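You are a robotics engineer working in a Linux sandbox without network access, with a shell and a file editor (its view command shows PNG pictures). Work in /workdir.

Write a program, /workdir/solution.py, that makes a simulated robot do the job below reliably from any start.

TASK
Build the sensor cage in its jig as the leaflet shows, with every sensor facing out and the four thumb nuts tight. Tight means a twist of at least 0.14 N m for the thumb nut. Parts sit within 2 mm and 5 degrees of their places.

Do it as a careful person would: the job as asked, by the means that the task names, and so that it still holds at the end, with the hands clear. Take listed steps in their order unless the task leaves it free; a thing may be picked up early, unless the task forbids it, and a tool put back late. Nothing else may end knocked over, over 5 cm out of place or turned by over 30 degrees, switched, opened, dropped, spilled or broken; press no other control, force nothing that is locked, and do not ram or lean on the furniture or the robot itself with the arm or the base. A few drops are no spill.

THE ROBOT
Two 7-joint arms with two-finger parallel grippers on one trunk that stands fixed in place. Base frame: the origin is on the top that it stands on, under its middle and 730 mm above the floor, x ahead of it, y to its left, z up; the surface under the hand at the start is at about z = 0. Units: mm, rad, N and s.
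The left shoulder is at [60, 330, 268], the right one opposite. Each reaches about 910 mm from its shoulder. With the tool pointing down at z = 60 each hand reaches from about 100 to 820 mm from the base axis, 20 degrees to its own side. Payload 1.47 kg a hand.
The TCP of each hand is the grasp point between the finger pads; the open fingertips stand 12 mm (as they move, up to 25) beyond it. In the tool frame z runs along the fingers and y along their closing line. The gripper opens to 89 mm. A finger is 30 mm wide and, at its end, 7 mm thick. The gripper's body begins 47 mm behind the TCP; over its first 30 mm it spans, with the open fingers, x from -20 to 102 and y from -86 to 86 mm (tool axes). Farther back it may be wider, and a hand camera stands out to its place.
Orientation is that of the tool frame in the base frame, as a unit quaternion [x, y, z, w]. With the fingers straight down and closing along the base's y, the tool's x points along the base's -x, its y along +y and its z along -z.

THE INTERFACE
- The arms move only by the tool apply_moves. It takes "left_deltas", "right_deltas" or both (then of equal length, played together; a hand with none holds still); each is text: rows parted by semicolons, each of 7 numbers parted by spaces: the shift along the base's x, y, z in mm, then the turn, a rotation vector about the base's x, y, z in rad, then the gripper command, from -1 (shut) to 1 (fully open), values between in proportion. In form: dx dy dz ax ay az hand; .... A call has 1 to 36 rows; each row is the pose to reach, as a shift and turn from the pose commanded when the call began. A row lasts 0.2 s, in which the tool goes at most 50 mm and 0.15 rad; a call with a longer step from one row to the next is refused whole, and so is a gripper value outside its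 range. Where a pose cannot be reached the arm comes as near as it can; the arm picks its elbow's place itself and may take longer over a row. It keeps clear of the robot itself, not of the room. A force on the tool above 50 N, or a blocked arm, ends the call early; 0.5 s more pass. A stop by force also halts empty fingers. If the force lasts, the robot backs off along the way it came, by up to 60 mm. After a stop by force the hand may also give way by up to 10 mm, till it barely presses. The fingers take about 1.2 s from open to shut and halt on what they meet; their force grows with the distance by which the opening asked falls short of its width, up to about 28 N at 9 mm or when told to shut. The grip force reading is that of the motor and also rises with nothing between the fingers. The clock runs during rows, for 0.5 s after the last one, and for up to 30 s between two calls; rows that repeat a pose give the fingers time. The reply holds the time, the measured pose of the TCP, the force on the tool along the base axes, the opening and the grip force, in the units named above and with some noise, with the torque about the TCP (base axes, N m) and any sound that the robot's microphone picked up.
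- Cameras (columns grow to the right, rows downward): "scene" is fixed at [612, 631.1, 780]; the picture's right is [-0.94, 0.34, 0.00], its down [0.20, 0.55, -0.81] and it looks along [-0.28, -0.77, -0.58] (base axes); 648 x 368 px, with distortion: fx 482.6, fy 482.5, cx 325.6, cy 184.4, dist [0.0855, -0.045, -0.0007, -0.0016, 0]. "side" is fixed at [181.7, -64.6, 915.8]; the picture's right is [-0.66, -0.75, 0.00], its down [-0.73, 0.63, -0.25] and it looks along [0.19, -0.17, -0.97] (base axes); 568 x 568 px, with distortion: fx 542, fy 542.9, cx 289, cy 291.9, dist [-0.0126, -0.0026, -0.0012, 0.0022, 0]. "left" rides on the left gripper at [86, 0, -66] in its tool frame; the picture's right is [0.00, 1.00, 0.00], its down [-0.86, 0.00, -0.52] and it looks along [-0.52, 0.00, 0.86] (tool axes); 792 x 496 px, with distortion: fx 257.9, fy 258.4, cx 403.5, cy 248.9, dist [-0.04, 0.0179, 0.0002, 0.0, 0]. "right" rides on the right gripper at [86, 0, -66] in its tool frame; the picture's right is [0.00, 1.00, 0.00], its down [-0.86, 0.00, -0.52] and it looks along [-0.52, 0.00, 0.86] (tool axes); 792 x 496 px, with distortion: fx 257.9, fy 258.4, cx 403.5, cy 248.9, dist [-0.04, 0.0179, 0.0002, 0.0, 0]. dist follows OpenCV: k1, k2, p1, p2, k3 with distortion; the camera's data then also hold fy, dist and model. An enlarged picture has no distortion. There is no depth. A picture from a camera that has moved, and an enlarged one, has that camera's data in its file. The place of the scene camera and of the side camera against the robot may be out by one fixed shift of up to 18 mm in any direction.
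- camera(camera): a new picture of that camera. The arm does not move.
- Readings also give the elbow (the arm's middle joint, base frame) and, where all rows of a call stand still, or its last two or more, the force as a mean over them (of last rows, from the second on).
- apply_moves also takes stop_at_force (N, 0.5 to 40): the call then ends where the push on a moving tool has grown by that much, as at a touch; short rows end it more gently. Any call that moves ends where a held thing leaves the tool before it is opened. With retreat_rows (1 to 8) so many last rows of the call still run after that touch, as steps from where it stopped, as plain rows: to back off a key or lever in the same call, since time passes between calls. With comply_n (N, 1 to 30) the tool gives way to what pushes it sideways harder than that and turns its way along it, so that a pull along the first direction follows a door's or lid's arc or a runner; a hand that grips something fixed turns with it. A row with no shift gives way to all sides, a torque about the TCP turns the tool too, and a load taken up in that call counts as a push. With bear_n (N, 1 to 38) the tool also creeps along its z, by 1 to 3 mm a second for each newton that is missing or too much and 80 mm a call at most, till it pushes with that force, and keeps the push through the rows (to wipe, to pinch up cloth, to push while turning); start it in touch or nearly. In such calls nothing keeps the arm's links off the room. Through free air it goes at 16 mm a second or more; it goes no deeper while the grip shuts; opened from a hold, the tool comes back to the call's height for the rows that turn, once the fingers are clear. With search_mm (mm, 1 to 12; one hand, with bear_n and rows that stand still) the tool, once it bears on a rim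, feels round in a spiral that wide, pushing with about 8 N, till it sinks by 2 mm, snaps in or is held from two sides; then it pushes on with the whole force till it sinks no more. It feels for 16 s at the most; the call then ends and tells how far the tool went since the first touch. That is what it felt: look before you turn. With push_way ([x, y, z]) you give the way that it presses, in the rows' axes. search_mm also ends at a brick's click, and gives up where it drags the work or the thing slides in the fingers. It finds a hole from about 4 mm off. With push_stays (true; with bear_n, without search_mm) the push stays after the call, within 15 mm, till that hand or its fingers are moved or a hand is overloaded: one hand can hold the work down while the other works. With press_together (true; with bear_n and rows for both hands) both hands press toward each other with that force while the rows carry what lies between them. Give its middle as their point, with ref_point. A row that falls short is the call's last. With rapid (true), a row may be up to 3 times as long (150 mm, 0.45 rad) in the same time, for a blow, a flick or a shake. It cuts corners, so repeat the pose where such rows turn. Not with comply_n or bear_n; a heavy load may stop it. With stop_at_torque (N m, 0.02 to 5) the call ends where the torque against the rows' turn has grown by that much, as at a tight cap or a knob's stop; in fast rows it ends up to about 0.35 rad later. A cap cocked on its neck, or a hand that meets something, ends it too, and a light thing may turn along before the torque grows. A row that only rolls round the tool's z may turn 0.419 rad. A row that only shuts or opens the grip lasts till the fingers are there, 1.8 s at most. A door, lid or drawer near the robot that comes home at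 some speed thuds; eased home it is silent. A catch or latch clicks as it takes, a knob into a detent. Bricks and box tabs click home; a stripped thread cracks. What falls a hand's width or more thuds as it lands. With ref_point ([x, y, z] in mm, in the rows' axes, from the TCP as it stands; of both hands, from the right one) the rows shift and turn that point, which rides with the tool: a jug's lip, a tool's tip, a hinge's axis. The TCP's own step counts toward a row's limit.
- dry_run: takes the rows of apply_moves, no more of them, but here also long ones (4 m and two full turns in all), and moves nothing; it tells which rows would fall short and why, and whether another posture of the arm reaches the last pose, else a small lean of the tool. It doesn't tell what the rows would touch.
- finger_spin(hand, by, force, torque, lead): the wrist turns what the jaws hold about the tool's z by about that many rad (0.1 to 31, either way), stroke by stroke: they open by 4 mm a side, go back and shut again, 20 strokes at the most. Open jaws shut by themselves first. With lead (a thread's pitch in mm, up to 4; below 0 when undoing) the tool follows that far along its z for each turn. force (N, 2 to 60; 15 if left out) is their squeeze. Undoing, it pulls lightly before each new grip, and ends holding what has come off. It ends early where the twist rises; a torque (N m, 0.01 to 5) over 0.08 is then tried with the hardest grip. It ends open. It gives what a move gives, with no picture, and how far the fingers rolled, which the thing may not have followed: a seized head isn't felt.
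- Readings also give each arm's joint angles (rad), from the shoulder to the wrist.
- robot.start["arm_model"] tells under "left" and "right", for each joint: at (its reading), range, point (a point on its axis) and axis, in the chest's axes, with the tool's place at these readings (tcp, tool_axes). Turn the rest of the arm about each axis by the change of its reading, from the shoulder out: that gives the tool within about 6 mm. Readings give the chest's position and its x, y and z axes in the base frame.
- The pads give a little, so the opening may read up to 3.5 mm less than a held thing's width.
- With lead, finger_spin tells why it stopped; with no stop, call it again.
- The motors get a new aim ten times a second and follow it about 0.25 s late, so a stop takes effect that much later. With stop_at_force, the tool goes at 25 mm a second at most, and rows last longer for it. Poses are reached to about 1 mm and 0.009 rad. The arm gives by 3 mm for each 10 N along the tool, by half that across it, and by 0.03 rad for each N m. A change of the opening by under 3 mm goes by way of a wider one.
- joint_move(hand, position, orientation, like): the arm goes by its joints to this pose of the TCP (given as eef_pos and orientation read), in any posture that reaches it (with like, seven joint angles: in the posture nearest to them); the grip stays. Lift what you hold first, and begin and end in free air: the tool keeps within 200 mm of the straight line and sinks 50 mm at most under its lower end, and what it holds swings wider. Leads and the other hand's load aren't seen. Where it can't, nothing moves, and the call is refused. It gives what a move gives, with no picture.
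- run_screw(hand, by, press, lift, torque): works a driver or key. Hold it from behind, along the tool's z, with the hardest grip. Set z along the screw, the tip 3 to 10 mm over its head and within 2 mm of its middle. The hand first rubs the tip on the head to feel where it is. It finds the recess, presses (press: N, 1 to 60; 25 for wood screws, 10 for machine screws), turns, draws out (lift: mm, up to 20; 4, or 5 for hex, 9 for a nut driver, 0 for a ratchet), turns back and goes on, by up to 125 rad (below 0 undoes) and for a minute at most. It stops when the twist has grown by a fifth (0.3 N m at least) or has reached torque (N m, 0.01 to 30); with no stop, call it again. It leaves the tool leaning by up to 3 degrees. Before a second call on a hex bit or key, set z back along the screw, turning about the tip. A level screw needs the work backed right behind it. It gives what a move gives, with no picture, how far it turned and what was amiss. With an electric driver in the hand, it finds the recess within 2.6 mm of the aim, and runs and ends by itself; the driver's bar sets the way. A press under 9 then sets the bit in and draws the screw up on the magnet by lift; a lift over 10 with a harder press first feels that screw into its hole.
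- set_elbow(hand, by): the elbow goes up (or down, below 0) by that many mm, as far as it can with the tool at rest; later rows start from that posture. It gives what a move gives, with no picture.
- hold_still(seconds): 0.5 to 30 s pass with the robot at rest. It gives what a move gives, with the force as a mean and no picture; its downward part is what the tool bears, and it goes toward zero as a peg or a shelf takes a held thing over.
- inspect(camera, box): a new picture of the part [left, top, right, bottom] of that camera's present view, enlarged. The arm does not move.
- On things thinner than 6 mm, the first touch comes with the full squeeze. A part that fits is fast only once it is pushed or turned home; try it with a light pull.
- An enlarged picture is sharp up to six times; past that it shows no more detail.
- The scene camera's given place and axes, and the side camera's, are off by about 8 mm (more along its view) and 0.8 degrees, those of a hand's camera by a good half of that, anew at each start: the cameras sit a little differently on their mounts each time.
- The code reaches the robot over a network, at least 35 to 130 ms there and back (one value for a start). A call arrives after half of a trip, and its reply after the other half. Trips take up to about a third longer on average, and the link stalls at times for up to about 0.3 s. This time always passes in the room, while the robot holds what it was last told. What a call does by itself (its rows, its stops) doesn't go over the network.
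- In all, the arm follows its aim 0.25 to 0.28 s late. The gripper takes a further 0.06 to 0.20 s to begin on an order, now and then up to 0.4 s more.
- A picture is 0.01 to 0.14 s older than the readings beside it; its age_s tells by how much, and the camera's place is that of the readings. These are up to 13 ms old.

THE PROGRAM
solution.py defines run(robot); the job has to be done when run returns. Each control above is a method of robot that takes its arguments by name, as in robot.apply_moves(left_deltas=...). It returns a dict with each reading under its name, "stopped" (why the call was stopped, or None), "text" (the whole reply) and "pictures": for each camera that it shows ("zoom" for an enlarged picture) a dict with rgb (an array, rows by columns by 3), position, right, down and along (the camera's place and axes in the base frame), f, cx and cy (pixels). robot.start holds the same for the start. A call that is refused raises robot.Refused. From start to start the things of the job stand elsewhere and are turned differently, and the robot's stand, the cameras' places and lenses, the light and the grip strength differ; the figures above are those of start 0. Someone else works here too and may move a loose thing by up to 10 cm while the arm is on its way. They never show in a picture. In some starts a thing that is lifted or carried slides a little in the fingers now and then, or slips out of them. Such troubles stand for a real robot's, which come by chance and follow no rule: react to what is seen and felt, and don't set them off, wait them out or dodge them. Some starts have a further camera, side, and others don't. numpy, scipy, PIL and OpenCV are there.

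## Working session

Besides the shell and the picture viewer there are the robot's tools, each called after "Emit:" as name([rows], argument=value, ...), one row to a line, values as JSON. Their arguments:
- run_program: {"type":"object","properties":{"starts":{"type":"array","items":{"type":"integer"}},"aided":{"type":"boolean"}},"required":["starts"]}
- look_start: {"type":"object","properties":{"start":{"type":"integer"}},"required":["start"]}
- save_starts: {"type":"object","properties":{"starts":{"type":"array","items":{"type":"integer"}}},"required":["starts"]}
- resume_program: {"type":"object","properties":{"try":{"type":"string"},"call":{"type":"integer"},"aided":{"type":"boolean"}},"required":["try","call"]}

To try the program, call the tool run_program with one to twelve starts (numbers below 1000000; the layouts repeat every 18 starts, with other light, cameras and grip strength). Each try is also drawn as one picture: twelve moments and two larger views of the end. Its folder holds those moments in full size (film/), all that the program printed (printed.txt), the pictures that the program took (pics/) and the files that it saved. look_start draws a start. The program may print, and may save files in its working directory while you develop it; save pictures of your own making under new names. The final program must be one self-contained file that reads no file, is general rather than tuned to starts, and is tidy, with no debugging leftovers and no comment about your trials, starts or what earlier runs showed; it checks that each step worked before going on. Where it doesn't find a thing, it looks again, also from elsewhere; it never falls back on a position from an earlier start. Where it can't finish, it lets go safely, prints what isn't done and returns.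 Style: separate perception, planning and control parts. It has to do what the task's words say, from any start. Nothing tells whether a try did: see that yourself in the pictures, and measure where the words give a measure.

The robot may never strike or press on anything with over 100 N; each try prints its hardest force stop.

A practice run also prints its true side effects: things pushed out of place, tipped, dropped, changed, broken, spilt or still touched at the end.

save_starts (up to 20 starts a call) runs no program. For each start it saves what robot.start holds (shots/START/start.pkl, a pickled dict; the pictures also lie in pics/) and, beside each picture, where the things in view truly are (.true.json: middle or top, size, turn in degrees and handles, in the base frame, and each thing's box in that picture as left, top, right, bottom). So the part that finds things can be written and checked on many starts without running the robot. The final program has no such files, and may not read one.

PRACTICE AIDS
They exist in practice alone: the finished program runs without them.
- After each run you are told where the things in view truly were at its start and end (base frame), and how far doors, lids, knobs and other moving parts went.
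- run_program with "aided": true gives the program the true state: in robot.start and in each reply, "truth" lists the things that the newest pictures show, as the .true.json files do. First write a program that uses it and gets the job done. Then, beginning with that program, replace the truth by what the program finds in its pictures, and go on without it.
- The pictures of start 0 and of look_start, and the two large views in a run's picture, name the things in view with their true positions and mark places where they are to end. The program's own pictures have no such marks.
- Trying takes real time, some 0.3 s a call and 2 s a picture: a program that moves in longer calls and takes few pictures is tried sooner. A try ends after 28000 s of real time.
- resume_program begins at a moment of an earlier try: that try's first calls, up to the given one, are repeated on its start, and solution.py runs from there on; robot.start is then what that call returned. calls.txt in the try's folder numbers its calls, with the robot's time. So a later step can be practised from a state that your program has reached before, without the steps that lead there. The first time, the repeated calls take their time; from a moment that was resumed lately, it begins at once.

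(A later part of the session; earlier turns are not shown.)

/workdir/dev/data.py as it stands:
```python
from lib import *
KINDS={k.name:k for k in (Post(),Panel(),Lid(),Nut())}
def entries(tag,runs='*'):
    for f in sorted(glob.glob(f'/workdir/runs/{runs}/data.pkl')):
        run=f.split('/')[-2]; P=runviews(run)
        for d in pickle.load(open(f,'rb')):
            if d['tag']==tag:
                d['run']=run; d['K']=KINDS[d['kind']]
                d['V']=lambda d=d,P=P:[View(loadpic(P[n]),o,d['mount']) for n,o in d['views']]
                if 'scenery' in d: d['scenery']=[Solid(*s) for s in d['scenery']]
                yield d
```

```bash
cd /workdir/dev; cat src/g_planner.py
```

```text
# ======================================================================================
# Planning: ways of the hand
# ======================================================================================

PALM_SOLIDS = palm_solids()
PALM = Shape(PALM_SOLIDS, 12).points
NO_LOAD = np.zeros((0, 3))
WRIST_RADIUS = 80.0
ELBOW_ROOM = 180.0      # how far past the middle of the work the elbow may go, to the arm's own side
STROKE = 1.6            # how far the hand turns in one stroke on a nut
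FIRST_TURN = 0.5        # how far it turns a nut to start it on its thread


@functools.lru_cache(None)
def finger_points(opening):
    return Shape(finger_solids(opening, LIGHT), 5).points


def drawn_back(tool, distance):
    return tool @ pose((0, 0, -distance))


def wrist_side(angles):
    """The way the wrist is bent. It is +1 for carrying, as it can only change while the hand is empty."""
    return np.sign(angles[..., 5])


def clearance(solids, points):
    return min((solid.distance(points).min() for solid in solids), default=math.inf)


def crowding(distance, berth):
    """The cost of coming nearer to something than `berth`; infinite at a touch."""
    return np.where(distance < 0.5, math.inf, 3 * np.clip(1 - distance / berth, 0, 1) ** 2)


class Space:
    """Keeps the arm off known things, and its bulk from the room beyond the work."""

    def __init__(self, kinematics):
        self.arm = kinematics
        self.own_body = [cone(*kinematics.shoulder[:2], 0, 330, 62, 62, sides=16), cone(0, 0, 0, 500, 45, 45, sides=12)]
        self.middle = kinematics.shoulder * (1, 1, 0) + (280, 100, 0)
        self.things, self.failed = [], []

    @property
    def hub(self):
        """A place where the wrist has room to turn all round."""
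        return self.arm.outward(self.middle, 300)

    def vantage(self, point):
        """A place near the point over which the hand can turn all round."""
        bearing, radius = np.clip(self.arm.bearing(point), -1.2, 1.1), np.linalg.norm((point - self.arm.shoulder)[:2])
        point = self.arm.shoulder * (1, 1, 0) + np.clip(radius, 250, 560) * upright(0, 0, 0, bearing)[:3, 0]
        excess = np.clip((point - self.middle) * (1, -1, 0), 0, None) * (1, -1, 0)
        return self.arm.outward(point - excess * max(0.0, 1 - 130 / (self.beyond(point) + 1e-6)), 250)

    @property
    def top(self):
        return max([BOLT_TOP] + [solid.edges[..., 2].max() for solid in self.things])

    def over(self, tool, load=NO_LOAD):
        """The pose raised straight up till hand and load clear all things."""
        hand = apply(tool, np.vstack([PALM, finger_points(30)]))[:, 2].min() - 45
        return raised(tool, max(0.0, self.top - apply(tool, load)[:, 2].min(initial=hand + 35) + 35))

    def beyond(self, points):
        """How far the points lie past the middle of the work, ahead and to the arm's own side."""
        return np.linalg.norm(np.clip((points - self.middle) * (1, -1, 0), 0, None), axis=-1)

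    def is_on_bench(self, point):
        """Whether a point is on the bench round the work: not far ahead, nor in or behind the robot's body."""
        is_behind = point[0] < 0 and point[1] > self.arm.shoulder[1]
        return point[0] - self.middle[0] < 232 and not is_behind and clearance(self.own_body, point) > 5

    def near(self, points, margin):
        centre = points.mean(0)
        reach = np.linalg.norm(points - centre, axis=1).max() + margin
        return [solid for solid in self.things if np.linalg.norm(solid.centre - centre) < reach + solid.radius]

    def risk(self, tool, opening=30):
        """The cost of having the hand at this pose."""
        palm, fingers = apply(tool, PALM), apply(tool, finger_points(opening))
        cost = (max(0, self.beyond(palm).max() - 230) / 50) ** 2 + crowding(palm[:, 2].min() - 8, 25)
        cost += crowding(clearance(self.own_body, palm), 40) + crowding(fingers[:, 2].min() + 4, 1)
        near = self.near(palm, 18)
        if near:
            tips = apply(inverse(tool), np.vstack([solid.upper for solid in near]))
            cost += crowding(min(clearance(near, palm), clearance(PALM_SOLIDS, tips)) - 3, 15)
        cost += crowding(clearance(self.near(fingers, 6), fingers), 6)
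        for other in self.failed:
            (x, y, z), distance = np.diag(inverse(other) @ tool)[:3], np.linalg.norm(other[:3, 3] - tool[:3, 3])
            cost += 2 * (3 + x) * y ** 6 * z ** 16 if distance < 20 else 0
        return cost

    def strains(self, tool):
        """The postures for this pose of the tool, and how awkward each is."""
        angles, elbows, wrists = self.arm.postures(tool)
        room = self.arm.room(angles)
        good = (room.min(1) > 0.02) & (angles[:, 4] > -2)
        angles, elbows, wrists, room = angles[good], elbows[good], wrists[good], room[good]
        inside = elbows[:, 1] - self.arm.shoulder[1]
        drift = 400 * np.clip(0.18 - room[:, 3], 0, None)       # an elbow that is folded right up swings out by itself
        cost = (((inside - np.clip(inside, min(10, self.middle[1] - self.arm.shoulder[1] - 100), 110)) / 45) ** 2
                + (np.clip(self.middle[1] - ELBOW_ROOM - elbows[:, 1] + drift, 0, None) / 8) ** 2
                + 0.7 * angles[:, 2] ** 2 + 0.7 * angles[:, 4] ** 2 + 40 * np.clip(-0.95 - angles[:, 1], 0, None) ** 2
                + 40 * np.sum(np.clip(0.25 - room, 0, None) ** 2, 1) + 3 * np.clip(0.5 - room[:, 6], 0, None)
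                + (np.clip(self.beyond(wrists) + WRIST_RADIUS - 260, 0, None) / 30) ** 2
                + crowding(wrists[:, 2] - WRIST_RADIUS - 10, 40))
        palm = apply(tool, PALM) - self.arm.shoulder
        palm = palm[np.linalg.norm(palm, axis=1) < 160]
        if len(palm):   # the shoulder's housing stands out to one side, along the axis of the second joint
            along = np.outer(palm[:, 1], np.cos(angles[:, 0])) - np.outer(palm[:, 0], np.sin(angles[:, 0]))
            nearest = np.clip(along, 0, 70)
            cost += crowding(np.sqrt((palm ** 2).sum(1)[:, None] - nearest * (2 * along - nearest)).min(0) - 60, 20)
        if len(wrists) and wrists[:, 2].min() < self.top + WRIST_RADIUS + 20:
            for solid in self.things:
                cost += crowding(solid.distance(wrists) - WRIST_RADIUS, 20)
        return angles[cost < 40], cost[cost < 40]

    def visit(self, poses, start, wrist=None):
        """(cost, first joint angles) for going through the poses in one posture, coming from `start`."""
        angles, cost = self.strains(poses[0])
        if wrist is not None:
            cost = np.where(wrist_side(angles) == wrist, cost, math.inf)
        for tool in poses[1:]:
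            later, strain = self.strains(tool)
            if not len(later) or not len(angles):
                return math.inf, None
            jump = np.abs(angles[:, None, :6] - later[:, :6]).max(2)
            jump = np.maximum(jump, np.abs(angles[:, None, 6] - later[:, 6]) / 2.5)
            cost = np.hypot(cost, (strain + jump ** 2 + np.where(jump > 1.1, math.inf, 0)).min(1))
        cost = cost + 0.15 * np.abs(angles[:, 6] - start[6]) + 0.5 * np.abs(angles[:, 4] - start[4])
        return (cost.min(), angles[cost.argmin()]) if cost.min(initial=math.inf) < math.inf else (math.inf, None)

    def is_clear(self, postures, load):
        """Whether the way by the joints keeps as clear of everything as its ends do."""
        body, measures = np.vstack([PALM, finger_points(30)[::5], load]), []
        for start, end in zip(postures, postures[1:]):
            for angles in np.linspace(start, end, 12):
                tool, joints = self.arm.forward(angles)
                points = apply(tool, body)
                measures.append((280 - max(self.beyond(points).max(), self.beyond(joints[5]) + WRIST_RADIUS),
                                 clearance(self.own_body, points) - 25,
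                                 points[:, 2].min() - self.top - 20, joints[3, 1] - self.middle[1] + ELBOW_ROOM + 10))
        return bool((np.min(measures, 0) > np.minimum(np.minimum(measures[0], measures[-1]), 0) - 5).all())

    def routes(self, start, goal, load):
        """Lists of postures to go through on the way, the shortest first. Detours lead towards the hub."""
        over_hub = tool_at(self.hub + 280 * Z, self.arm.bearing(self.hub))
        hubs = [self.visit([over_hub], np.zeros(7), wrist_side(end))[1] for end in (start, goal)]
        same_side = wrist_side(start) == wrist_side(goal)
        for shares in ((0, 0), (0.4, 0), (0, 0.4), (0.4, 0.4), (1, 0), (0, 1), (1, 1)):
            route = [np.r_[(end + share * (hub - end))[:6], end[6]]
                     for end, hub, share in zip((start, goal), hubs, shares) if share]
            if shares == (1, 1) or (same_side and self.is_clear([start, *route, goal], load)):
                yield route

    def looks(self, tool, start, best_turn):
        """Two (pose, joint angles) with the camera swung to either side of where it is at this pose."""
        chosen = []
        for sign in (-1, 1):
            options = []
            for turn, back in itertools.product((0.1, 0.35, 0.7, 1.1, 1.5, 2.0), (0, 80)):
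                look = self.over(drawn_back(tool, back) @ upright(0, 0, 0, sign * turn))
                cost, angles = self.visit([look], start, 1)
                options.append((cost + self.risk(look) + 2 * (turn - best_turn) ** 2 + back / 80, look, angles))
            chosen.append(min(options, key=first))
        return [(look, angles) for cost, look, angles in chosen if cost < math.inf]


# ======================================================================================
# Planning: where to take hold of a part, and where to take it
# ======================================================================================

class Pickup(NamedTuple):
    cost: float
    part: np.ndarray = None
    tool: np.ndarray = None
    pinch: Pinch = None
    angles: np.ndarray = None


class Delivery(NamedTuple):
    cost: float
    part: np.ndarray = None     # the pose in which the part is to end
    seat: int = None            # the number of its seat, or None if it is only set aside
    let_go: np.ndarray = None   # its pose when the fingers open, from which it settles by its weight
    angles: np.ndarray = None


BACK_OFF = 50.0
REGRASP_COST = 7.0


def grasps_of(kind, part, pinches):
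    """Ways to take hold of the part from above, as they would be with nothing else around."""
    floor = kind.foot(part)
    highest = max(apply(part, pinch.point)[2] for pinch in pinches)
    for pinch in pinches:
        point, closing = apply(part, pinch.point), part[:3, :3] @ pinch.closing
        down = unit(closing * closing[2] - Z)
        if down[2] > -0.35 or point[2] < highest - 30:
            continue
        headroom = point[2] - floor - pinch.floor - abs(closing[2]) * (pinch.opening / 2 + 4)
        depth = min(pinch.depth, headroom / -down[2])
        if depth < min(pinch.depth, 2.5):
            continue
        for across, lean in itertools.product((closing, -closing), pinch.leans):
            frame = np.vstack([np.c_[np.cross(across, down), across, down, point], (0, 0, 0, 1)])
            sin, cos = abs(math.sin(lean)), math.cos(lean)
            from_corner = min(PAD_WIDTH / 2, depth / (sin + cos)) if lean else PAD_WIDTH / 2
            on_pad = np.array((np.sign(lean) * (PAD_WIDTH / 2 - from_corner), 0,
                               finger_reach(pinch.width) - (depth - from_corner * sin) / cos))
            cost = pinch.cost + 4 * abs(lean) + 6 * abs(closing[2]) + (highest - point[2]) / 6
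            yield Pickup(cost, part, frame @ pose(rotvec=(0, -lean, 0)) @ pose(-on_pad), pinch)


def wound(tool, nut, angle):
    """The pose of the tool after it has turned a nut clockwise."""
    return turn_about(nut[:3, 3], -angle * Z) @ tool


def lean_of(tool):
    return math.acos(np.clip(-tool[2, 2], -1, 1))


def stops_from(rest):
    """How often a part that was set aside like this may be set aside again."""
    return 0 if stands(rest) else 1


class Planner:
    """Brings a part to a seat, or first sets it aside in a pose from which that is easier."""

    def __init__(self, space, kind, seats, spots):
        self.space, self.kind = space, kind
        self.seats = [Delivery(kind.reserve(seat), seating, number)
                      for number, seat in seats.items() for seating in kind.seatings(seat)]
        self.rests = [Delivery(REGRASP_COST + cost, rest) for cost, spot in spots for rest in kind.rests(spot)]
        self.rests += [Delivery(REGRASP_COST, prop) for seat in seats.values() for prop in kind.props(seat)]
        self.onward_costs = {}

    def grasps(self, part, pinches=()):
        kind = self.kind
        return [grasp for twin in kind.twins(part) for grasp in grasps_of(kind, twin, pinches or kind.pinches)]

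    def pickups(self, part, start, pinches=()):
        """(least cost, pickup) for the pickups that work, roughly the best first."""
        space, own = self.space, placed(self.kind.stand_in, part)
        for grasp in sorted(self.grasps(part, pinches), key=first):
            body = apply(grasp.tool, np.vstack([PALM, finger_points(grasp.pinch.opening)]))
            cost = space.risk(grasp.tool, grasp.pinch.opening) + crowding(clearance(own, body), 1)
            if cost < math.inf:
                effort, angles = space.visit([space.over(drawn_back(grasp.tool, BACK_OFF)), grasp.tool], start, 1)
                if angles is not None:
                    yield grasp.cost, grasp._replace(cost=grasp.cost + cost + effort, angles=angles)

    def by_ease(self, part, start):
        """The pickups that work, the easiest first."""
        waiting = []
        for least, pickup in self.pickups(part, start):
            while waiting and waiting[0].cost < least:
                yield waiting.pop(0)
            waiting = sorted([*waiting, pickup], key=first)
        yield from waiting

    def looks(self, part, start):
        """(pose, joint angles) of the tool for two views, from either side of an easy way to the part."""
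        best = []
        for pickup in itertools.islice(self.by_ease(part, start), 6):
            looks = self.space.looks(drawn_back(pickup.tool, BACK_OFF), pickup.angles, self.kind.look_turn)
            best = max(best, looks, key=len)
            if len(best) == 2:
                break
        return best

    def twist(self, nut, start):
        """The best way to take hold of a nut on its bolt, from straight above and with room for a stroke."""
        best = Pickup(math.inf)
        for grasp in (grasp for grasp in self.grasps(nut) if lean_of(grasp.tool) < 0.01):
            poses = [grasp.tool, wound(grasp.tool, nut, STROKE)]
            cost, angles = self.space.visit([self.space.over(drawn_back(grasp.tool, BACK_OFF)), *poses], start)
            cost += np.mean([self.space.risk(tool, grasp.pinch.opening) for tool in poses])
            best = min(best, grasp._replace(cost=cost, angles=angles), key=first)
        return best

    def letting_go(self, target, hold, pinch):
        """(cost, pose of the tool) for letting go of a part so that it ends at the target."""
        kind, goal = self.kind, target.part @ inverse(hold)
        if target.seat is None:
            tip = min(lean_of(goal), kind.topple(target.part))
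            goal = turn_about(kind.middle(target.part), unit(np.cross(Z, goal[:3, 2])) * tip) @ goal
            goal = raised(goal, kind.foot(target.part) - kind.foot(goal @ hold))
            fall = max(0.0, 2 - apply(goal, finger_points(pinch.opening))[:, 2].min())
            return (tip + fall / 3 if fall < 15 else math.inf), raised(goal, fall)
        if pinch.width == PANEL_WIDTH:
            slide = min(np.arange(5, kind.entry - 20, 4),
                        key=lambda slide: self.space.risk(raised(goal, slide), pinch.opening) + slide / 40)
            return slide / 20, raised(goal, slide)
        return 0.0, goal

    def delivery(self, part, tool, pinch, start, limit=math.inf, stops=2):
        """The best place for a part held like this, if there is one that costs less than the limit."""
        space, best, hold = self.space, Delivery(limit), inverse(tool) @ part
        rests, options = [rest for rest in self.rests if stops_from(rest.part) < stops], []
        for target in (self.seats if pinch.firm else []) + rests:
            if target.cost < limit and lean_of(target.part @ inverse(hold)) < 1.6:
                cost, goal = self.letting_go(target, hold, pinch)
                options.append((target.cost + cost + gap(goal, tool) / 200 + 3 * lean_of(goal), target, goal))
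        for cost, target, goal in sorted(options, key=first):
            if cost >= best.cost:
                break
            is_started = target.seat is not None and isinstance(self.kind, Nut)
            poses = [goal, wound(goal, target.part, FIRST_TURN)] if is_started else [goal]
            cost += np.mean([space.risk(tool_pose, pinch.opening) for tool_pose in poses])
            if cost < best.cost:
                effort, angles = space.visit([space.over(goal, self.kind.bounds(hold)), *poses], start, 1)
                cost += effort
                cost += self.onward(target.part, angles) if cost < best.cost and target.seat is None else 0
                if cost < best.cost:
                    best = target._replace(cost=cost, let_go=goal @ hold, angles=angles)
        return best

    def onward(self, rest, start):
        """What it will cost to go on from a pose in which the part is set aside."""
        key = tuple(np.round(np.r_[self.kind.middle(rest), rest[:3, 2]], 1))
        if key not in self.onward_costs:
            self.onward_costs[key] = self.plan(rest, start, 40, stops_from(rest))[0]
        return self.onward_costs[key]

    def plan(self, part, start, limit=math.inf, stops=2, pinches=()):
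        """(cost, pickup) of the best way to go on with this part; the pickup is None if there is none."""
        best = self.plan(part, start, limit, stops - 1, pinches) if stops else (limit, None)
        for least, pickup in self.pickups(part, start, pinches):
            if least + (REGRASP_COST if stops else 1) > best[0]:
                break
            if pickup.cost + (REGRASP_COST if stops else 1) > best[0]:
                continue
            allowance = best[0] - pickup.cost
            delivery = self.delivery(pickup.part, pickup.tool, pickup.pinch, pickup.angles, allowance, stops)
            if delivery.part is not None:
                best = pickup.cost + delivery.cost, pickup
        return best
```

```bash
cd /workdir/dev; cat src/h_control.py src/b_parts.py; cat dbg.py
```

```text
# ======================================================================================
# Control
# ======================================================================================

NUT_TORQUE = 0.22       # N m, well above the 0.14 asked for
LEAST_TORQUE = 0.17     # what will do where the fingers slip on the nut before that
HEAVIEST_PART = 1.6     # N; a greater load means that something else hangs on the part


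class Dropped(Trouble):
    """The part has left the fingers."""


def between(start, end, share):
    T = pose(rotvec=rotvec_of(end @ inverse(start)) * share) @ start
    T[:3, 3] = start[:3, 3] + (end[:3, 3] - start[:3, 3]) * share
    return T


class Hand:
    """One arm with its gripper. `aim` is the pose commanded, `pose` the one measured."""

    MOST_ROWS = 36
    WIDEST = 89.0

    def __init__(self, robot, name):
        self.robot, self.name, self.arm = robot, name, Kinematics(robot.start, name)
        self.command, self.held_width = 1.0, None
        self.elbow_limit = -math.inf        # the least y of the elbow
        self.note(robot.start)

    def note(self, reply, aim=None):
        """Takes over the readings of a reply."""
        def reading(key):
            return np.array(reply[f'{self.name}_{key}'], float)

        self.pose = pose(reading('eef_pos'), Rotation.from_quat(reading('orientation')).as_rotvec())
        self.angles, self.elbow = reading('joint angles'), reading('elbow')
        self.opening, self.squeeze = float(reading('width')), float(reading('grasp_force'))
        self.burden = -reading('mean force' if f'{self.name}_mean force' in reply else 'contact_force')[2]
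        self.stopped, self.fell_short = reply['stopped'] or '', 'out of reach' in reply['text']
        self.aim = self.pose if aim is None or self.stopped or self.fell_short else aim
        if self.held_width is not None and (self.opening < 0.45 * self.held_width or self.squeeze < 6
                                            or 'left the tool' in self.stopped):
            self.held_width = None
            raise Dropped('it slipped out of the fingers')

    def rows(self, poses):
        rows = [[*(T[:3, 3] - self.aim[:3, 3]), *rotvec_of(T @ inverse(self.aim)), self.command] for T in poses]
        return {f'{self.name}_deltas': '; '.join(' '.join(f'{value:.4f}' for value in row) for row in rows)}

    def follow(self, poses, **options):
        """Goes through the poses, one a row. Tells whether it got to the last."""
        for start in range(0, len(poses), self.MOST_ROWS):
            part = poses[start:start + self.MOST_ROWS]
            self.note(self.robot.apply_moves(**self.rows(part), **options), part[-1])
            if self.stopped or self.fell_short:
                return False
        return True

    def move(self, target, step=30.0, **options):
        """Goes straight there, `step` mm a row, in stages if the elbow needs watching. Tells whether it arrived."""
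        tries = 3
        while tries:
            self.tuck_elbow()
            distance = np.linalg.norm(target[:3, 3] - self.aim[:3, 3])
            stage = max(25.0, 1.5 * (self.elbow[1] - self.elbow_limit))
            share = stage / distance if distance > stage + 8 else 1
            turn = np.linalg.norm(rotvec_of(target @ inverse(self.aim)))
            count = math.ceil(share * max(distance / step, turn / 0.13, 1))
            poses = [between(self.aim, target, share * (k + 1) / count) for k in range(count)]
            if not self.follow(poses + poses[-1:], **options):
                tries = 0 if self.stopped else tries - 1
            elif share == 1:
                return True
        return False

    def tuck_elbow(self):
        """Swings the elbow in if it has drifted past its limit; the tool stays where it is."""
        if self.elbow[1] < self.elbow_limit:
            angles, elbows, _ = self.arm.postures(self.aim)
            angles = angles[(elbows[:, 1] > self.elbow_limit + 20) & (self.arm.room(angles).min(1) > 0.02)]
            change = np.abs(angles - self.angles).max(1)
            if change.min(initial=math.inf) < 0.4:
                with contextlib.suppress(self.robot.Refused):
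                    self.swing(self.aim, angles[change.argmin()])

    def reach(self, target):
        """Goes straight there through what should be free air, gently enough to feel if it is not."""
        if not self.move(target, 20, stop_at_force=8) or np.linalg.norm(self.pose[:3, 3] - target[:3, 3]) > 4:
            raise Trouble('the hand did not get through')

    def swing(self, target, angles):
        """Goes by the joints."""
        reply = self.robot.joint_move(hand=self.name, position=[float(v) for v in target[:3, 3]],
                                      orientation=[float(v) for v in Rotation.from_matrix(target[:3, :3]).as_quat()],
                                      like=[float(v) for v in angles])
        self.note(reply, target)
        if self.stopped:
            raise Trouble(f'the arm was {self.stopped}')

    def screw(self, way, posture):
        """Turns the nut between the open fingers, which has `way` mm to go. Tells whether it has come tight."""
        start, angles, opening, lead = self.aim, self.angles, self.opening, THREAD_PITCH * STROKE / (2 * math.pi)
        for gone in np.arange(lead, way + 4, lead):
            torque = NUT_TORQUE if gone < way + 2 else LEAST_TORQUE
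            self.note(self.robot.finger_spin(hand=self.name, by=STROKE, force=60, torque=torque, lead=THREAD_PITCH))
            if 'torque asked for' in self.stopped:
                return True
            if self.stopped:
                self.open(opening)
            self.wind_back(raised(start, -min(gone, way)), angles, posture)
        return False

    def wind_back(self, target, angles, posture):
        """Goes back to the angles from before a stroke: on the spot, or by way of a posture above if far off."""
        if np.abs(self.angles - angles)[:6].max() < 0.2:
            with contextlib.suppress(self.robot.Refused):
                return self.swing(target, angles)
        self.move(raised(self.aim, BACK_OFF))
        self.swing(raised(target, BACK_OFF), posture)
        self.reach(target)

    def set_opening(self, opening):
        """The fingers go there with the next move."""
        self.command, self.held_width = 2 * opening / self.WIDEST - 1, None

    def open(self, opening):
        self.set_opening(opening)
        self.follow([self.aim] * 3)

    def grip(self, width):
        """Shuts on a thing of that width."""
        self.open(0)
        if abs(self.opening - width) > min(3.5, 0.6 * width) or self.squeeze < 8:
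            raise Trouble('the fingers did not shut on it')
        self.held_width = self.opening

    def lift(self):
        """Lifts what it has gripped: straight up, or back the way it came where the arm has no room for that."""
        start = self.aim
        free = self.move(raised(start, 20), 4, stop_at_force=15)
        if self.fell_short:
            free = self.move(drawn_back(self.aim, BACK_OFF), 10, stop_at_force=15)
        self.follow([self.aim] * 4)
        if not free or self.burden > HEAVIEST_PART:
            self.move(start, 4, stop_at_force=8)
            raise Trouble('it does not come away freely')


# ======================================================================================
# The parts and the hand. A part's origin is in the middle of its underside.
# ======================================================================================

BOLT_AT = 44.0          # from the middle of the jig, along both of its axes
SOCKET_FLOOR = 10.5     # heights above the bench
SOCKET_TOP = 15.5
BOLT_TOP = 95.7
BOARD_TOP = 8.0
RACK_FLOOR = 6.0
RAIL_HEIGHT = 14.0      # above the floor of the rack
RACK_SLOTS = (-54, -18, 18, 54)     # across the rack, from its middle
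POST_WIDTH, POST_HEIGHT = 15.0, 76.0
PANEL_WIDTH, PANEL_HEIGHT, PANEL_THICKNESS = 78.6, 70.0, 2.0
SENSOR_HEIGHT = 6.0     # from the middle of the panel's plate
PIN_PITCH = 2.54        # of the pins along the lower edge of the sensor's board
LID_WIDTH, LID_THICKNESS = 106.0, 2.0      # the lid is the slip ring panel
FLANGE_WIDTH, HUB_WIDTH, HUB_TOP, LID_HEIGHT = 44.0, 22.0, 30.0, 34.5
LID_TILT = 0.52         # when it lies upside down, on its hub and one edge
NUT_WIDTH, NUT_HEIGHT = 19.3, 12.0
THREAD_PITCH = 0.8


def jig_solids():
    z = SOCKET_FLOOR
    section = [(7.9, z), (10.85, z), (10.85, z + 4.15), (9.9, z + 4.9), (7.9, z + 4.0)]
    wall = Solid([(u, -u, h) for u, h in section], [(u, u, h) for u, h in section], DARK)
    bolt = [cone(0, 0, z, BOLT_TOP - 1, 2.45, 2.45, sides=16),
            cone(0, 0, BOLT_TOP - 1, BOLT_TOP, 2.45, 1.45, sides=16)]
    return fourfold(placed(fourfold([wall]) + bolt, upright(BOLT_AT, BOLT_AT)))


def post_solids():
    """Four legs about a core; the slots between them and the bore look darker."""
    def leg(half, z):
        outline = (1.35, 1.35), (half, 1.35), (half, half - 0.4), (half - 0.4, half), (1.35, half)
        return [(x, y, z) for x, y in outline]

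    half, top = POST_WIDTH / 2, POST_HEIGHT
    quarter = [Solid(leg(half - 0.4, 0), leg(half, 0.4)), Solid(leg(half, 0.4), leg(half, top - 0.4)),
               Solid(leg(half, top - 0.4), leg(half - 0.4, top)),
               box(half - 0.2, half + 0.02, -1.35, 1.35, 3, top - 3, DARK)]
    return fourfold(quarter) + [box(-4.05, 4.05, -4.05, 4.05, 0, top), disc(0, 2.75, DARK), disc(top, 2.75, DARK)]


def panel_solids():
    """The plate spans x and z. Room is left for the sensor on either face."""
    w, h, t = PANEL_WIDTH / 2, PANEL_HEIGHT / 2, PANEL_THICKNESS / 2
    flat = []
    for u, v in itertools.product((-1, 1), repeat=2):
        for corners in ([(0, h - 7.5), (w, h - 7.5), (w, h - 2.3), (w - 2.3, h), (0, h)],
                        [(w - 8, 0), (w, 0), (w, h - 7), (w - 8, h - 7)],
                        [(14.7, 8.5), (w - 6, h - 8.6), (w - 9.6, h - 5), (11.5, 12)],
                        [(0, 0), (14.7, 0), (14.7, 8.5), (11.5, 12), (0, 12)]):
            flat.append(prism(np.array(corners) * (u, v), -t, t))
    flat.append(box(-12.6, 12.6, -8.8, 8.8, -SENSOR_HEIGHT, SENSOR_HEIGHT, HIDES))
    return placed(flat, pose((0, 0, h), (QUARTER, 0, 0)))


def lid_solids():
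    w, t = LID_WIDTH / 2, LID_THICKNESS
    hole = circle(3.1, BOLT_AT, BOLT_AT, 16)
    ways = hole - BOLT_AT
    pad = BOLT_AT + (w - BOLT_AT) * ways / np.abs(ways).max(1, keepdims=True)
    spoke = prism([(11, 13), (13, 11), (36, 34), (34, 36)], 0, t)
    quarter = [box(41, w, -35.1, 35.1, 0, t), spoke, *band(hole, pad, 0, t)]
    return fourfold(quarter) + [cone(0, 0, t, 4.5, FLANGE_WIDTH / 2, FLANGE_WIDTH / 2, DARK, 36),
                                cone(0, 0, 4.5, HUB_TOP, HUB_WIDTH / 2, HUB_WIDTH / 2, DARK),
                                cone(0, 0, HUB_TOP, LID_HEIGHT, 3.9, 3.9, LIGHT, 16)]


def nut_solids():
    """A knurled head on a collar."""
    head, collar, top = NUT_WIDTH / 2, 5.5, NUT_HEIGHT
    return [cone(0, 0, 0, 3, collar, collar), cone(0, 0, 3, top, head, head),
            disc(0, collar, FACE), disc(3, head, FACE), disc(top, head, FACE),
            disc(-0.05, 2.9, DARK), disc(top + 0.05, 2.9, DARK)]


JIG = Shape(jig_solids(), 2.0)
JIG_STAND_IN = [box(-66, 66, -66, 66, 0, 9), *fourfold([cone(BOLT_AT, BOLT_AT, 9, BOLT_TOP, 2.5, 2.5, sides=6)])]
POST = Shape(post_solids(), 1.2)
PANEL = Shape(panel_solids(), 2.0)
LID = Shape(lid_solids(), 2.5)
NUT = Shape(nut_solids(), 1.2)

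PAD_WIDTH = 31.0
CAMERA_ON_TOOL = np.array([[0, -0.8562, -0.5166, 86.3],
                           [1, 0, 0, 0],
                           [0, -0.5166, 0.8562, -66.6],
                           [0, 0, 0, 1]])


def finger_reach(opening):
    """From the TCP to the fingertips, which swing back as they open."""
    return math.sqrt(55 ** 2 - (opening / 2 - 9) ** 2) - 30


def finger_solids(opening, tone=HIDES):
    """Pads, finger backs and knuckles in the tool frame."""
    half, tip = opening / 2, finger_reach(opening)
    finger = [box(-PAD_WIDTH / 2, PAD_WIDTH / 2, half, half + 7.5, tip - 48, tip, tone),
              box(-9, 9, half, half + 12, tip - 50, tip - 8, tone),
              Solid([(x, y, tip - 40) for x, y in ((-16, half), (16, half), (16, half + 19), (-16, half + 19))],
                    [(x, y, -75) for x, y in ((-16, 0), (16, 0), (16, 66), (-16, 66))], tone)]
    return finger + placed(finger, upright(0, 0, 0, math.pi))


def palm_solids():
    """Gripper body, hand camera and flange in the tool frame."""
    return [box(-22, 22, -52, 52, -80, -47), cone(0, 0, -160, -77, 54, 54, sides=8),
            box(60, 102, -22, 22, -110, -47), box(-64, -30, -25, 25, -126, -86),
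            cone(0, 0, -290, -160, 46, 46, sides=8)]




# ---------------------------------------------------------------- dev only
import time as _time, pickle as _pickle, sys as _sys, traceback as _tb
np.set_printoptions(precision=2, suppress=True, linewidth=220)
_LOG = []
_N = [0]; _LIMIT = 2000; _PRESS = []
def _log(*a):
    _LOG.append(' '.join(str(x) for x in a))
    with open('log.txt', 'a') as f: f.write(_LOG[-1] + '\n')
def yaw_of(T): return math.atan2(T[1, 0], T[0, 0])
def _p(T):
    return f'{T[:3,3]} yaw {math.degrees(yaw_of(T)):.1f} up {np.degrees(T[:2,2]*np.sign(T[2,2]))}'
def _who():
    return '>'.join(f.name for f in _tb.extract_stack()[:-2] if f.name in _NAMES)
_NAMES = {n for n in dir(Builder) if not n.startswith('__')} - {'build', 'fit_all', 'step', 'carry', 'trying'}
class _Spy:
    def __init__(s, robot): s._r = robot; s.start = robot.start; s.Refused = robot.Refused
    def __getattr__(s, name):
        def call(**kw):
            opts = {k: v for k, v in kw.items() if not k.endswith('deltas') and k not in ('hand', 'camera', 'orientation', 'like', 'position')}
            try: r = getattr(s._r, name)(**kw)
            except s._r.Refused as e:
                _log('--', name, 'REFUSED', _who(), e, np.array(kw.get('position', 0)), np.array(kw.get('like', 0))); raise
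            _N[0] += 1
            if _N[0] > _LIMIT: raise RuntimeError('limit')
            if name == 'dry_run': _log(_N[0], name, r['text'][:200]); return r
            if name in ('camera', 'inspect'):
                for p in r['pictures'].values(): p['n'] = _N[0]
                _log(_N[0], name, _who()); return r
            f = r.get('right_mean force', r['right_contact_force'])
            head = r['text'].split('time:')[0].strip().replace('\n', ' ')[:400]
            if name == 'finger_spin': head = ' | '.join(l for l in r['text'].split('\n') if not l.startswith(('left', 'right_', 'chest', 'time')))[:500]
            if 'out of reach' in r['text']: head += ' SHORT: ' + ' '.join(l for l in r['text'].split('\n') if 'out of reach' in l)[:300]
            for m in __import__('re').findall(r'hardest press[^\n]*', r['text']): _PRESS[:] = [m]
            extra = [l for l in r['text'].split('\n') if 'sound' in l.lower() or 'heard' in l.lower()]
            _log(_N[0], f"{r['time']:.0f}s", name[:5], _who(), opts or '', np.array(r['right_eef_pos']), 'F', np.array(f), 'T', np.array(r['right_ft_torque']),
                 'w', r['right_width'], r['right_grasp_force'], 'el', int(r['right_elbow'][1]), np.array(r['right_joint angles']) if name in ('joint_move', 'finger_spin') else '', r['stopped'] or '', head, *extra)
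            return r
        return call
_View = View.__init__
def _vi(s, picture, *a): _View(s, picture, *a); s.n = picture.get('n', 0); s.opening = a[0]
View.__init__ = _vi
def _overlay(view, shape, T, scenery):
    im = view.rgb[:, :, ::-1].astype(np.float32); im = (255 * (im / 255) ** 0.7).astype(np.uint8).copy()
    m = EdgeMatch(view, shape, T, view.camera, 0.6, scenery)
    if len(m.points):
        for a, w, k in zip(view.project(apply(T, m.points)), m.weights, np.abs(m.misfit(T, view.camera))):
            cv2.circle(im, tuple(np.round(a).astype(int)), 2, (0, 255, 0) if w > .1 and k < .3 else (0, 0, 255), -1)
    return im
_K = [0]; _DATA = []
def _pic(views, shape, T, scenery):
    _K[0] += 1
    cv2.imwrite(f'fit{_K[0]:03d}.jpg', np.hstack([_overlay(v, shape, T, scenery)[:496] for v in views[-3:]]), [cv2.IMWRITE_JPEG_QUALITY, 80])
    return _K[0]
def _diff(A, B, kind): return kind.middle(B) - kind.middle(A), np.degrees(rotvec_of(B @ inverse(A)))
def _keep(tag, **d):
    _DATA.append(dict(tag=tag, n=_N[0], **d)); _pickle.dump(_DATA, open('data.pkl', 'wb'))
def _ser(scenery): return [(s.lower, s.upper, s.tone) for s in scenery]
_locate = Kind.locate
def locate(s, views, guess, scenery):
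    sup, T = _locate(s, views, guess, scenery)
    _log('   LOCATE', _pic(views, s.shape, T, scenery), s.name, [v.n for v in views], s.middle(T), f'yaw {math.degrees(yaw_of(T)):.1f} z', T[:3, 2], 'moved', *_diff(guess, T, s), f'sup {sup:.2f}')
    _keep('locate', kind=s.name, views=[(v.n, v.opening) for v in views], guess=guess, scenery=_ser(scenery), result=T, support=sup, mount=views[0].mount)
    return sup, T
Kind.locate = locate
_refine = Kind.refine
def refine(s, views, guess, reaches, scenery):
    sup, T = _refine(s, views, guess, reaches, scenery)
    if _who().endswith('approach'): _log('   FIT', _pic(views, s.shape, T, scenery) if len(views) > 1 else '', [v.n for v in views], 'moved', *_diff(guess, T, s), f'sup {sup:.2f}')
    if _who().endswith('hunt'): _log('   SIGHT', s.middle(T).round(), 'z', T[:3, 2], f'sup {sup:.2f}')
    return sup, T
Kind.refine = refine
_fit = fit; _LAST = []
def fit(views, shape, guess, spread, reaches, scenery=(), frame=None):
    r = _fit(views, shape, guess, spread, reaches, scenery, frame)
    _LAST[:] = _LAST[-2:] + [(r, views)]
    return r
_if = Kind.in_fingers
def in_fingers(s, view, hold):
    sup, h = _if(s, view, hold)
    far = np.linalg.norm(s.bounds(h) - s.bounds(hold), axis=1).max()
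    _log('   HOLD', _pic([view], s.shape, view.tool @ h, ()), 'moved', *_diff(hold, h, s), f'sup {sup:.2f} far {far:.1f}', 'USED' * int(sup > 0.45 and far > 2.5))
    _keep('hold', kind=s.name, views=[(view.n, view.opening)], hold=hold, mount=view.mount)
    return sup, h
Kind.in_fingers = in_fingers
_hunt = Builder.hunt
def hunt(s, kind, place):
    t = _time.time(); loose = list(s.loose[kind]); _hunt(s, kind, place)
    _log('   HUNTED', kind.name, place, [(kind.middle(p).round(), p[:3, 2].round(1)) for p in s.loose[kind]], f'{_time.time()-t:.0f}s')
    if _LAST: _keep('hunt', kind=kind.name, place=place, views=[(v.n, v.opening) for v in _LAST[-1][1]], loose=loose, homes=s.homes[kind], fitted=dict(s.fitted[kind]), jig=s.jig, mount=s.eye.mount)
Builder.hunt = hunt
_step = Builder.step
def step(s, kind):
    _log('=== STEP', kind.name, 'fitted', list(s.fitted[kind])); _step(s, kind)
Builder.step = step
_cal = calibrate
def calibrate(views, *a):
    J, M, sup = _cal(views, *a)
    _log('   CAL', len(views), _p(J), 'mount', M[:3, 3], np.degrees(rotvec_of(M)), f'sup {sup:.2f}')
    _pickle.dump((J, M), open('cal.pkl', 'wb'))
    return J, M, sup
_se = sensor_evidence
def sensor_evidence(views, panel):
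    e = _se(views, panel); _log('   SENSOR', round(float(e), 3)); return e
_pe = pin_evidence; _FLIP = [1]
def pin_evidence(views, panel):
    e = _pe(views, panel) * _FLIP[0]; _log('   PINS', round(float(e), 3), 'z', panel[2, 2].round(2), 'y', panel[2, 1].round(2)); return e
_plan = Planner.plan
def plan(s, part, start, limit=math.inf, stops=2, pinches=()):
    t = _time.time(); c, p = _plan(s, part, start, limit, stops, pinches)
    if stops == 2: _log('   PLAN', round(float(c), 2), *([round(float(p.cost), 2), _p(p.tool), 'w', p.pinch.width, p.pinch.point, p.angles] if p else []), f'{_time.time()-t:.0f}s')
    return c, p
Planner.plan = plan
_del = Planner.delivery
def delivery(s, part, tool, pinch, start, *a):
    d = _del(s, part, tool, pinch, start, *a)
    if not a and d.part is not None: _log('   DELIVER', round(float(d.cost), 2), 'seat', d.seat, d.part[:3, 3], 'z', d.part[:3, 2], 'tool', _p(d.let_go @ inverse(part) @ tool), d.angles, 'off', *_diff(d.part, d.let_go, s.kind))
    return d
Planner.delivery = delivery
_Trouble = Trouble.__init__
def _ti(s, *a): _Trouble(s, *a); _log('   TROUBLE', _who(), *a)
Trouble.__init__ = _ti
_run = run
def run(robot):
    t = _time.time()
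    try: _run(_Spy(robot))
    except Exception:
        _log(_tb.format_exc()); print(_tb.format_exc()[-400:])
    print('real', round(_time.time() - t), 's; cpu', round(_time.process_time()), 'troubles', sum('TROUBLE' in l for l in _LOG), 'blocked', sum('was blocked' in l for l in _LOG), *_PRESS)
```

```bash
cd /workdir/dev; cat t47.py; cat x14.py; ls /workdir; ls /workdir/tries 2>/dev/null | tail -20
```

```text
from data import *
import re
K=KINDS['sensor panel']
for d in entries('hold','03[67]*'):
    if d['kind']!=K.name or abs(d['hold'][1,1])>.7: continue
    n=d['views'][0][0]; L=open(f"/workdir/runs/{d['run']}/log.txt").read().split('\n')
    i=[j for j,l in enumerate(L) if l.startswith(f'{n} inspect')][0]
    if 'insert' not in L[i]: continue
    k=0
    while 'enter' in L[i+2+k]: k+=1
    v=d['V']()[0]; part=v.tool@d['hold']; frame=v.tool@pose(5*Z)
    s0,_=K.in_fingers(v,d['hold'])
    t=time.time(); st=[part,scan([v],K.shape,part,(4,0.7,4,0,0.2,0),frame=frame)[1]]
    s,p=max((fit([v],K.shape,q,(2,0.7,2,0.01,0.1,0.01),(3,2,1,0.6),frame=frame) for q in st),key=first)
    print(d['run'][2:3],d['run'][-3:],n,'feel',(k-3)//2,f'{s0:.2f} {s:.2f}',apply(inverse(part),p[:3,3]).round(1),np.degrees(rotvec_of(inverse(part)@p)).round(1),round(time.time()-t,1))


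_deliver = Builder.deliver; _STAGED = set()
def _deliver2(s, kind, planner, hold, pinch):
    n = len(s.fitted[kind]); part = s.hand.pose @ hold
    others = [p for p in s.loose[kind][1:] if is_upright(p) and gap(p, part) > 20]
    if not isinstance(kind, Panel) or n in _STAGED or not others or pinch.width > 3 or gap(part, s.jig) < 90:
        return _deliver(s, kind, planner, hold, pinch)
    _STAGED.add(n); rng = np.random.default_rng(int(abs(part[0, 3]) * 100))
    other = min(others, key=lambda p: gap(p, part)); side = np.sign(apply(inverse(other), part[:3, 3])[1])
    goal = other @ pose((rng.uniform(-12, 12), side * rng.uniform(11, 20), 20), (side * 0.09, 0, 0))
    if goal[:3, 1] @ part[:3, 1] < 0: goal = kind.turned(goal, math.pi * Z)
    tool = goal @ inverse(hold); _log('   STAGED', kind.middle(goal))
    s.hand.move(raised(tool, s.hand.aim[2, 3] - tool[2, 3])); s.hand.move(tool, 15, stop_at_force=8); s.hand.open(10); s.hand.move(raised(tool, 60))
    raise Dropped('staged')
Builder.deliver = _deliver2
def _x(robot):
    b = Builder(robot); b.get_ready(); b.take_stock()
    for k in b.kinds[:2]: b.fit_all(k)
    b.stand_clear()
_run = _x
__pycache__
dev
pics
runs
shots
solution.py
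start0
```

```bash
cd /workdir/dev; for f in x9.py x10.py x11.py x12.py x13.py; do echo "## $f"; head -40 $f; done; cat sl lg
```

```text
## x9.py
def _x(robot):
    b = _resumed(robot); post, panel, lid, nut = b.kinds
    b.fitted[post] = dict(enumerate(post.seats(b.jig))); S = panel.seats(b.jig); b.fitted[panel] = {3: S[3], 1: S[1]}
    b.loose[panel] = [panel.stance(Y, (479, -392, 1), 0), upright(330, -563, 6, math.radians(-83))]
    b.loose[lid] = [upright(167, -468, 0, math.radians(-167))]; b.loose[nut] = [upright(*p) for p in ((474, -303), (214, -350), (227, -208), (472, -258))]
    b.spots = [(0, (480, -392, 0))]
    b.PATIENCE = 5
    b.fit_all(panel); b.stand_clear()
_run = _x
## x10.py
def _x(robot):
    b = _resumed(robot); h = b.hand
    if h.pose[0, 3] < 230:
        post, panel, lid, nut = b.kinds
        for k in (post, panel, lid): b.fitted[k] = dict(enumerate(k.seats(b.jig)))
        S = nut.seats(b.jig); b.fitted[nut] = {0: S[0], 3: S[3]}; b.tight = {0, 3}
        b.loose[nut] = [upright(31, -238), upright(362, -188)]; b.spots = [(0, (366, -350, 0))]
        b.PATIENCE = 6
        b.fit_all(nut); b.stand_clear()
    else:
        start, angles = h.aim, h.angles
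        for tq in (0.22, 0.19, 0.17, 0.17):
            h.note(robot.finger_spin(hand='right', by=STROKE, force=60, torque=tq, lead=THREAD_PITCH))
            h.wind_back(start, angles)
        for dz in (0, -1.5):
            h.move(raised(start, dz)); h.open(0); a = h.aim
            for ang in (0.02, 0.04, 0.08, 0.15, 0.3, 0.5):
                T = turn_about(a[:3, 3], -ang * Z) @ a
                h.follow([T] * 4)
                print(dz, ang, np.mean([robot.hold_still(seconds=0.5)['right_ft_torque'][2] for _ in range(6)]).round(3), h.squeeze)
            h.open(29); h.wind_back(start, angles)
_run = _x
## x11.py
def _x(robot):
    b = _resumed(robot); post, panel, lid, nut = b.kinds
    for k in (post, panel): b.fitted[k] = dict(enumerate(k.seats(b.jig)))
    b.loose[nut] = [upright(*p) for p in [(349.0, -144.0), (388.0, -57.0), (398.0, -263.0), (364.0, -416.0)]]
    b.doubt = np.array((286., -296, 170)); b.PATIENCE = 10
    b.fit_all(lid); b.stand_clear()
_run = _x
## x12.py


def _x(robot):
    b = Builder(robot); b.get_ready(); b.take_stock(); k = b.kinds[1]
    for guess in list(b.loose[k])[::3]:
        with contextlib.suppress(Trouble): b.examine(k, guess)
_run = _x
## x13.py


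_step2 = Builder.step
def _step3(s, kind):
    n = len(s.fitted[kind])
    if isinstance(kind, Panel) and any(kind.sits(s.loose[kind][0], seat) for seat in s.free_seats(kind).values()): _FLIP[0] = -1
    _step2(s, kind)
    if len(s.fitted[kind]) > n: _FLIP[0] = 1
Builder.step = _step3
def _x(robot):
    b = Builder(robot); b.get_ready(); b.take_stock()
    for k in b.kinds[:2]: b.fit_all(k)
    b.stand_clear()
_run = _x
#!/usr/bin/env python3
# short log: sl RUN [first line] [last line]
import sys,re
L=open(f'/workdir/runs/{sys.argv[1]}/log.txt').read().split('\n'); a=int(sys.argv[2]) if len(sys.argv)>2 else 0; b=int(sys.argv[3]) if len(sys.argv)>3 else 9999
def v(s,n=0): return ','.join(f'{float(x):.{n}f}' for x in s.split())
on=a>0
for i,l in enumerate(L,1):
    on=on or 'TROUBLE' in l
    if not on or not a<=i<=b: continue
    B=re.findall(r'\[([-\d\. e+]+)\]',l)
    if 'LOCATE' in l:
        m=re.search(r'\] \[([^\]]*)\] yaw (\S+) z \[([^\]]*)\]',l); print(f'\n{i} L{l.split()[1]} {v(m[1])} z{v(m[3],1)} s{l.split()[-1]}',end=' ')
    elif 'PLAN' in l:
        m=re.search(r' w (\S+) \[([^\]]*)\]',l); print('P'+l.split()[1], f'w{m[1]}@{v(m[2])}' if m else '',end=' ')
    elif 'DELIVER' in l: print('D',l.split()[3],v(B[0]),'z'+v(B[1],1),end=' ')
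    elif 'TROUBLE' in l: print(f'T{i}:',l[11:],end=' ')
    elif 'HUNTED' in l: print('H',*[v(x.replace(',',' ')) for x in re.findall(r'\(array\(\[([^\]]*)\]',l)],end=' ')
    elif 'was blocked' in l: print(f'BLOCKED{i}',end=' ')
print()
#!/bin/bash
# usage: lg run_dir from to [extra exclude]
awk -v a=$2 -v b=$3 '/^[0-9]/{n=$1} n>=a&&n<=b' /workdir/runs/$1/log.txt | grep -v " inspect \| camera ${4:+\|$4}" | sed -E 's/ +/ /g; s/\[ /[/g; s/ \]/]/g; s/; the commanded pose.*//; s/\(right hand\): the force on the tool changed by as much as was asked/F/; s/\{.stop_at_force.: ([0-9.]+)\}/sf\1/; s/>go_to>travel//' | cut -c1-${W:-200}
```

```bash
cd /workdir/dev; OMP_NUM_THREADS=1 timeout 500 python t47.py
```

```text
6 201 234 feel 1 0.66 0.70 [ 0.  -1.3  0.5] [-1.6 -0.  -0. ] 0.1
6 201 344 feel 1 0.54 0.61 [ 0.3 -1.1  0.1] [-1.7 -0.3 -0.1] 0.1
6 201 541 feel 1 0.84 0.84 [ 0.4 -0.7  0.6] [-0.1 -0.3  0.2] 0.1
6 206 218 feel 1 0.57 0.57 [ 0.4 -0.1  0. ] [-1.  -0.3 -0.1] 0.1
6 206 298 feel 1 0.54 0.57 [ 0.3 -0.2 -0.1] [-0.8 -0.2 -0.2] 0.1
6 206 476 feel 7 0.48 0.86 [ 0.1  1.9 -0.8] [ 2.2 -0.   0. ] 0.1
6 209 217 feel 13 0.55 0.66 [-0.3  2.6 -0. ] [ 2.7  0.3 -0. ] 0.1
6 209 319 feel 2 0.30 0.52 [-0.7 -3.  -0.8] [-2.7  0.7  0.2] 0.1
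6 209 499 feel 1 0.84 0.87 [ 0.3 -0.4 -0.1] [-0.  -0.3  0. ] 0.1
6 211 215 feel 1 0.22 0.38 [ 1.1 -3.7 -0.9] [-4.3 -0.4 -0.1] 0.1
7 201 268 feel 1 0.57 0.67 [ 0.4 -1.2  0.7] [-1.5 -0.3 -0. ] 0.1
7 201 354 feel 2 0.63 0.66 [ 0.4 -0.6 -0.1] [ 0.1 -0.3  0.3] 0.1
7 201 478 feel 1 0.51 0.57 [ 0.4 -0.8  0.6] [-1.2 -0.3 -0. ] 0.1
7 201 547 feel 1 0.41 0.58 [ 0.7 -1.5 -0.3] [-1.9 -0.6 -0.2] 0.1
7 206 267 feel 1 0.52 0.71 [ 1.  -0.5 -0.4] [-0.7 -0.7 -0.1] 0.1
7 206 341 feel 12 0.56 0.75 [-0.   4.2 -0. ] [ 3.9  0.2 -0.1] 0.1
7 209 259 feel 1 0.46 0.58 [-0.7 -0.6  0.1] [-1.4  0.6  0.2] 0.1
7 209 383 feel 1 0.41 0.61 [-0.9 -2.3 -0.8] [-3.1  0.8  0.2] 0.1
7 209 391 feel 2 0.53 0.65 [-1.  -2.2 -0.9] [-3.8  0.8  0.1] 0.1
7 209 424 feel 1 0.73 0.76 [-0.1 -0.1 -0.1] [-0.4  0.  -0. ] 0.1
7 209 432 feel 1 0.69 0.73 [-0.3 -0.6 -0.3] [-0.9  0.2 -0. ] 0.1
7 209 493 feel 13 0.42 0.53 [ 0.1 -0.4 -0.1] [ 1.   0.1 -0.2] 0.1
7 209 524 feel 13 0.40 0.53 [ 0.  -0.5 -0.3] [ 0.9  0.1 -0.3] 0.1
7 209 580 feel 13 0.38 0.57 [-0.1  3.6 -0.8] [ 3.2  0.1 -0. ] 0.1
7 209 611 feel 7 0.39 0.58 [-0.1  3.  -0.8] [ 2.6 -0.   0. ] 0.1
7 211 296 feel 1 0.52 0.52 [-0.7 -3.6  0.3] [-3.2  0.5  0.1] 0.1
```

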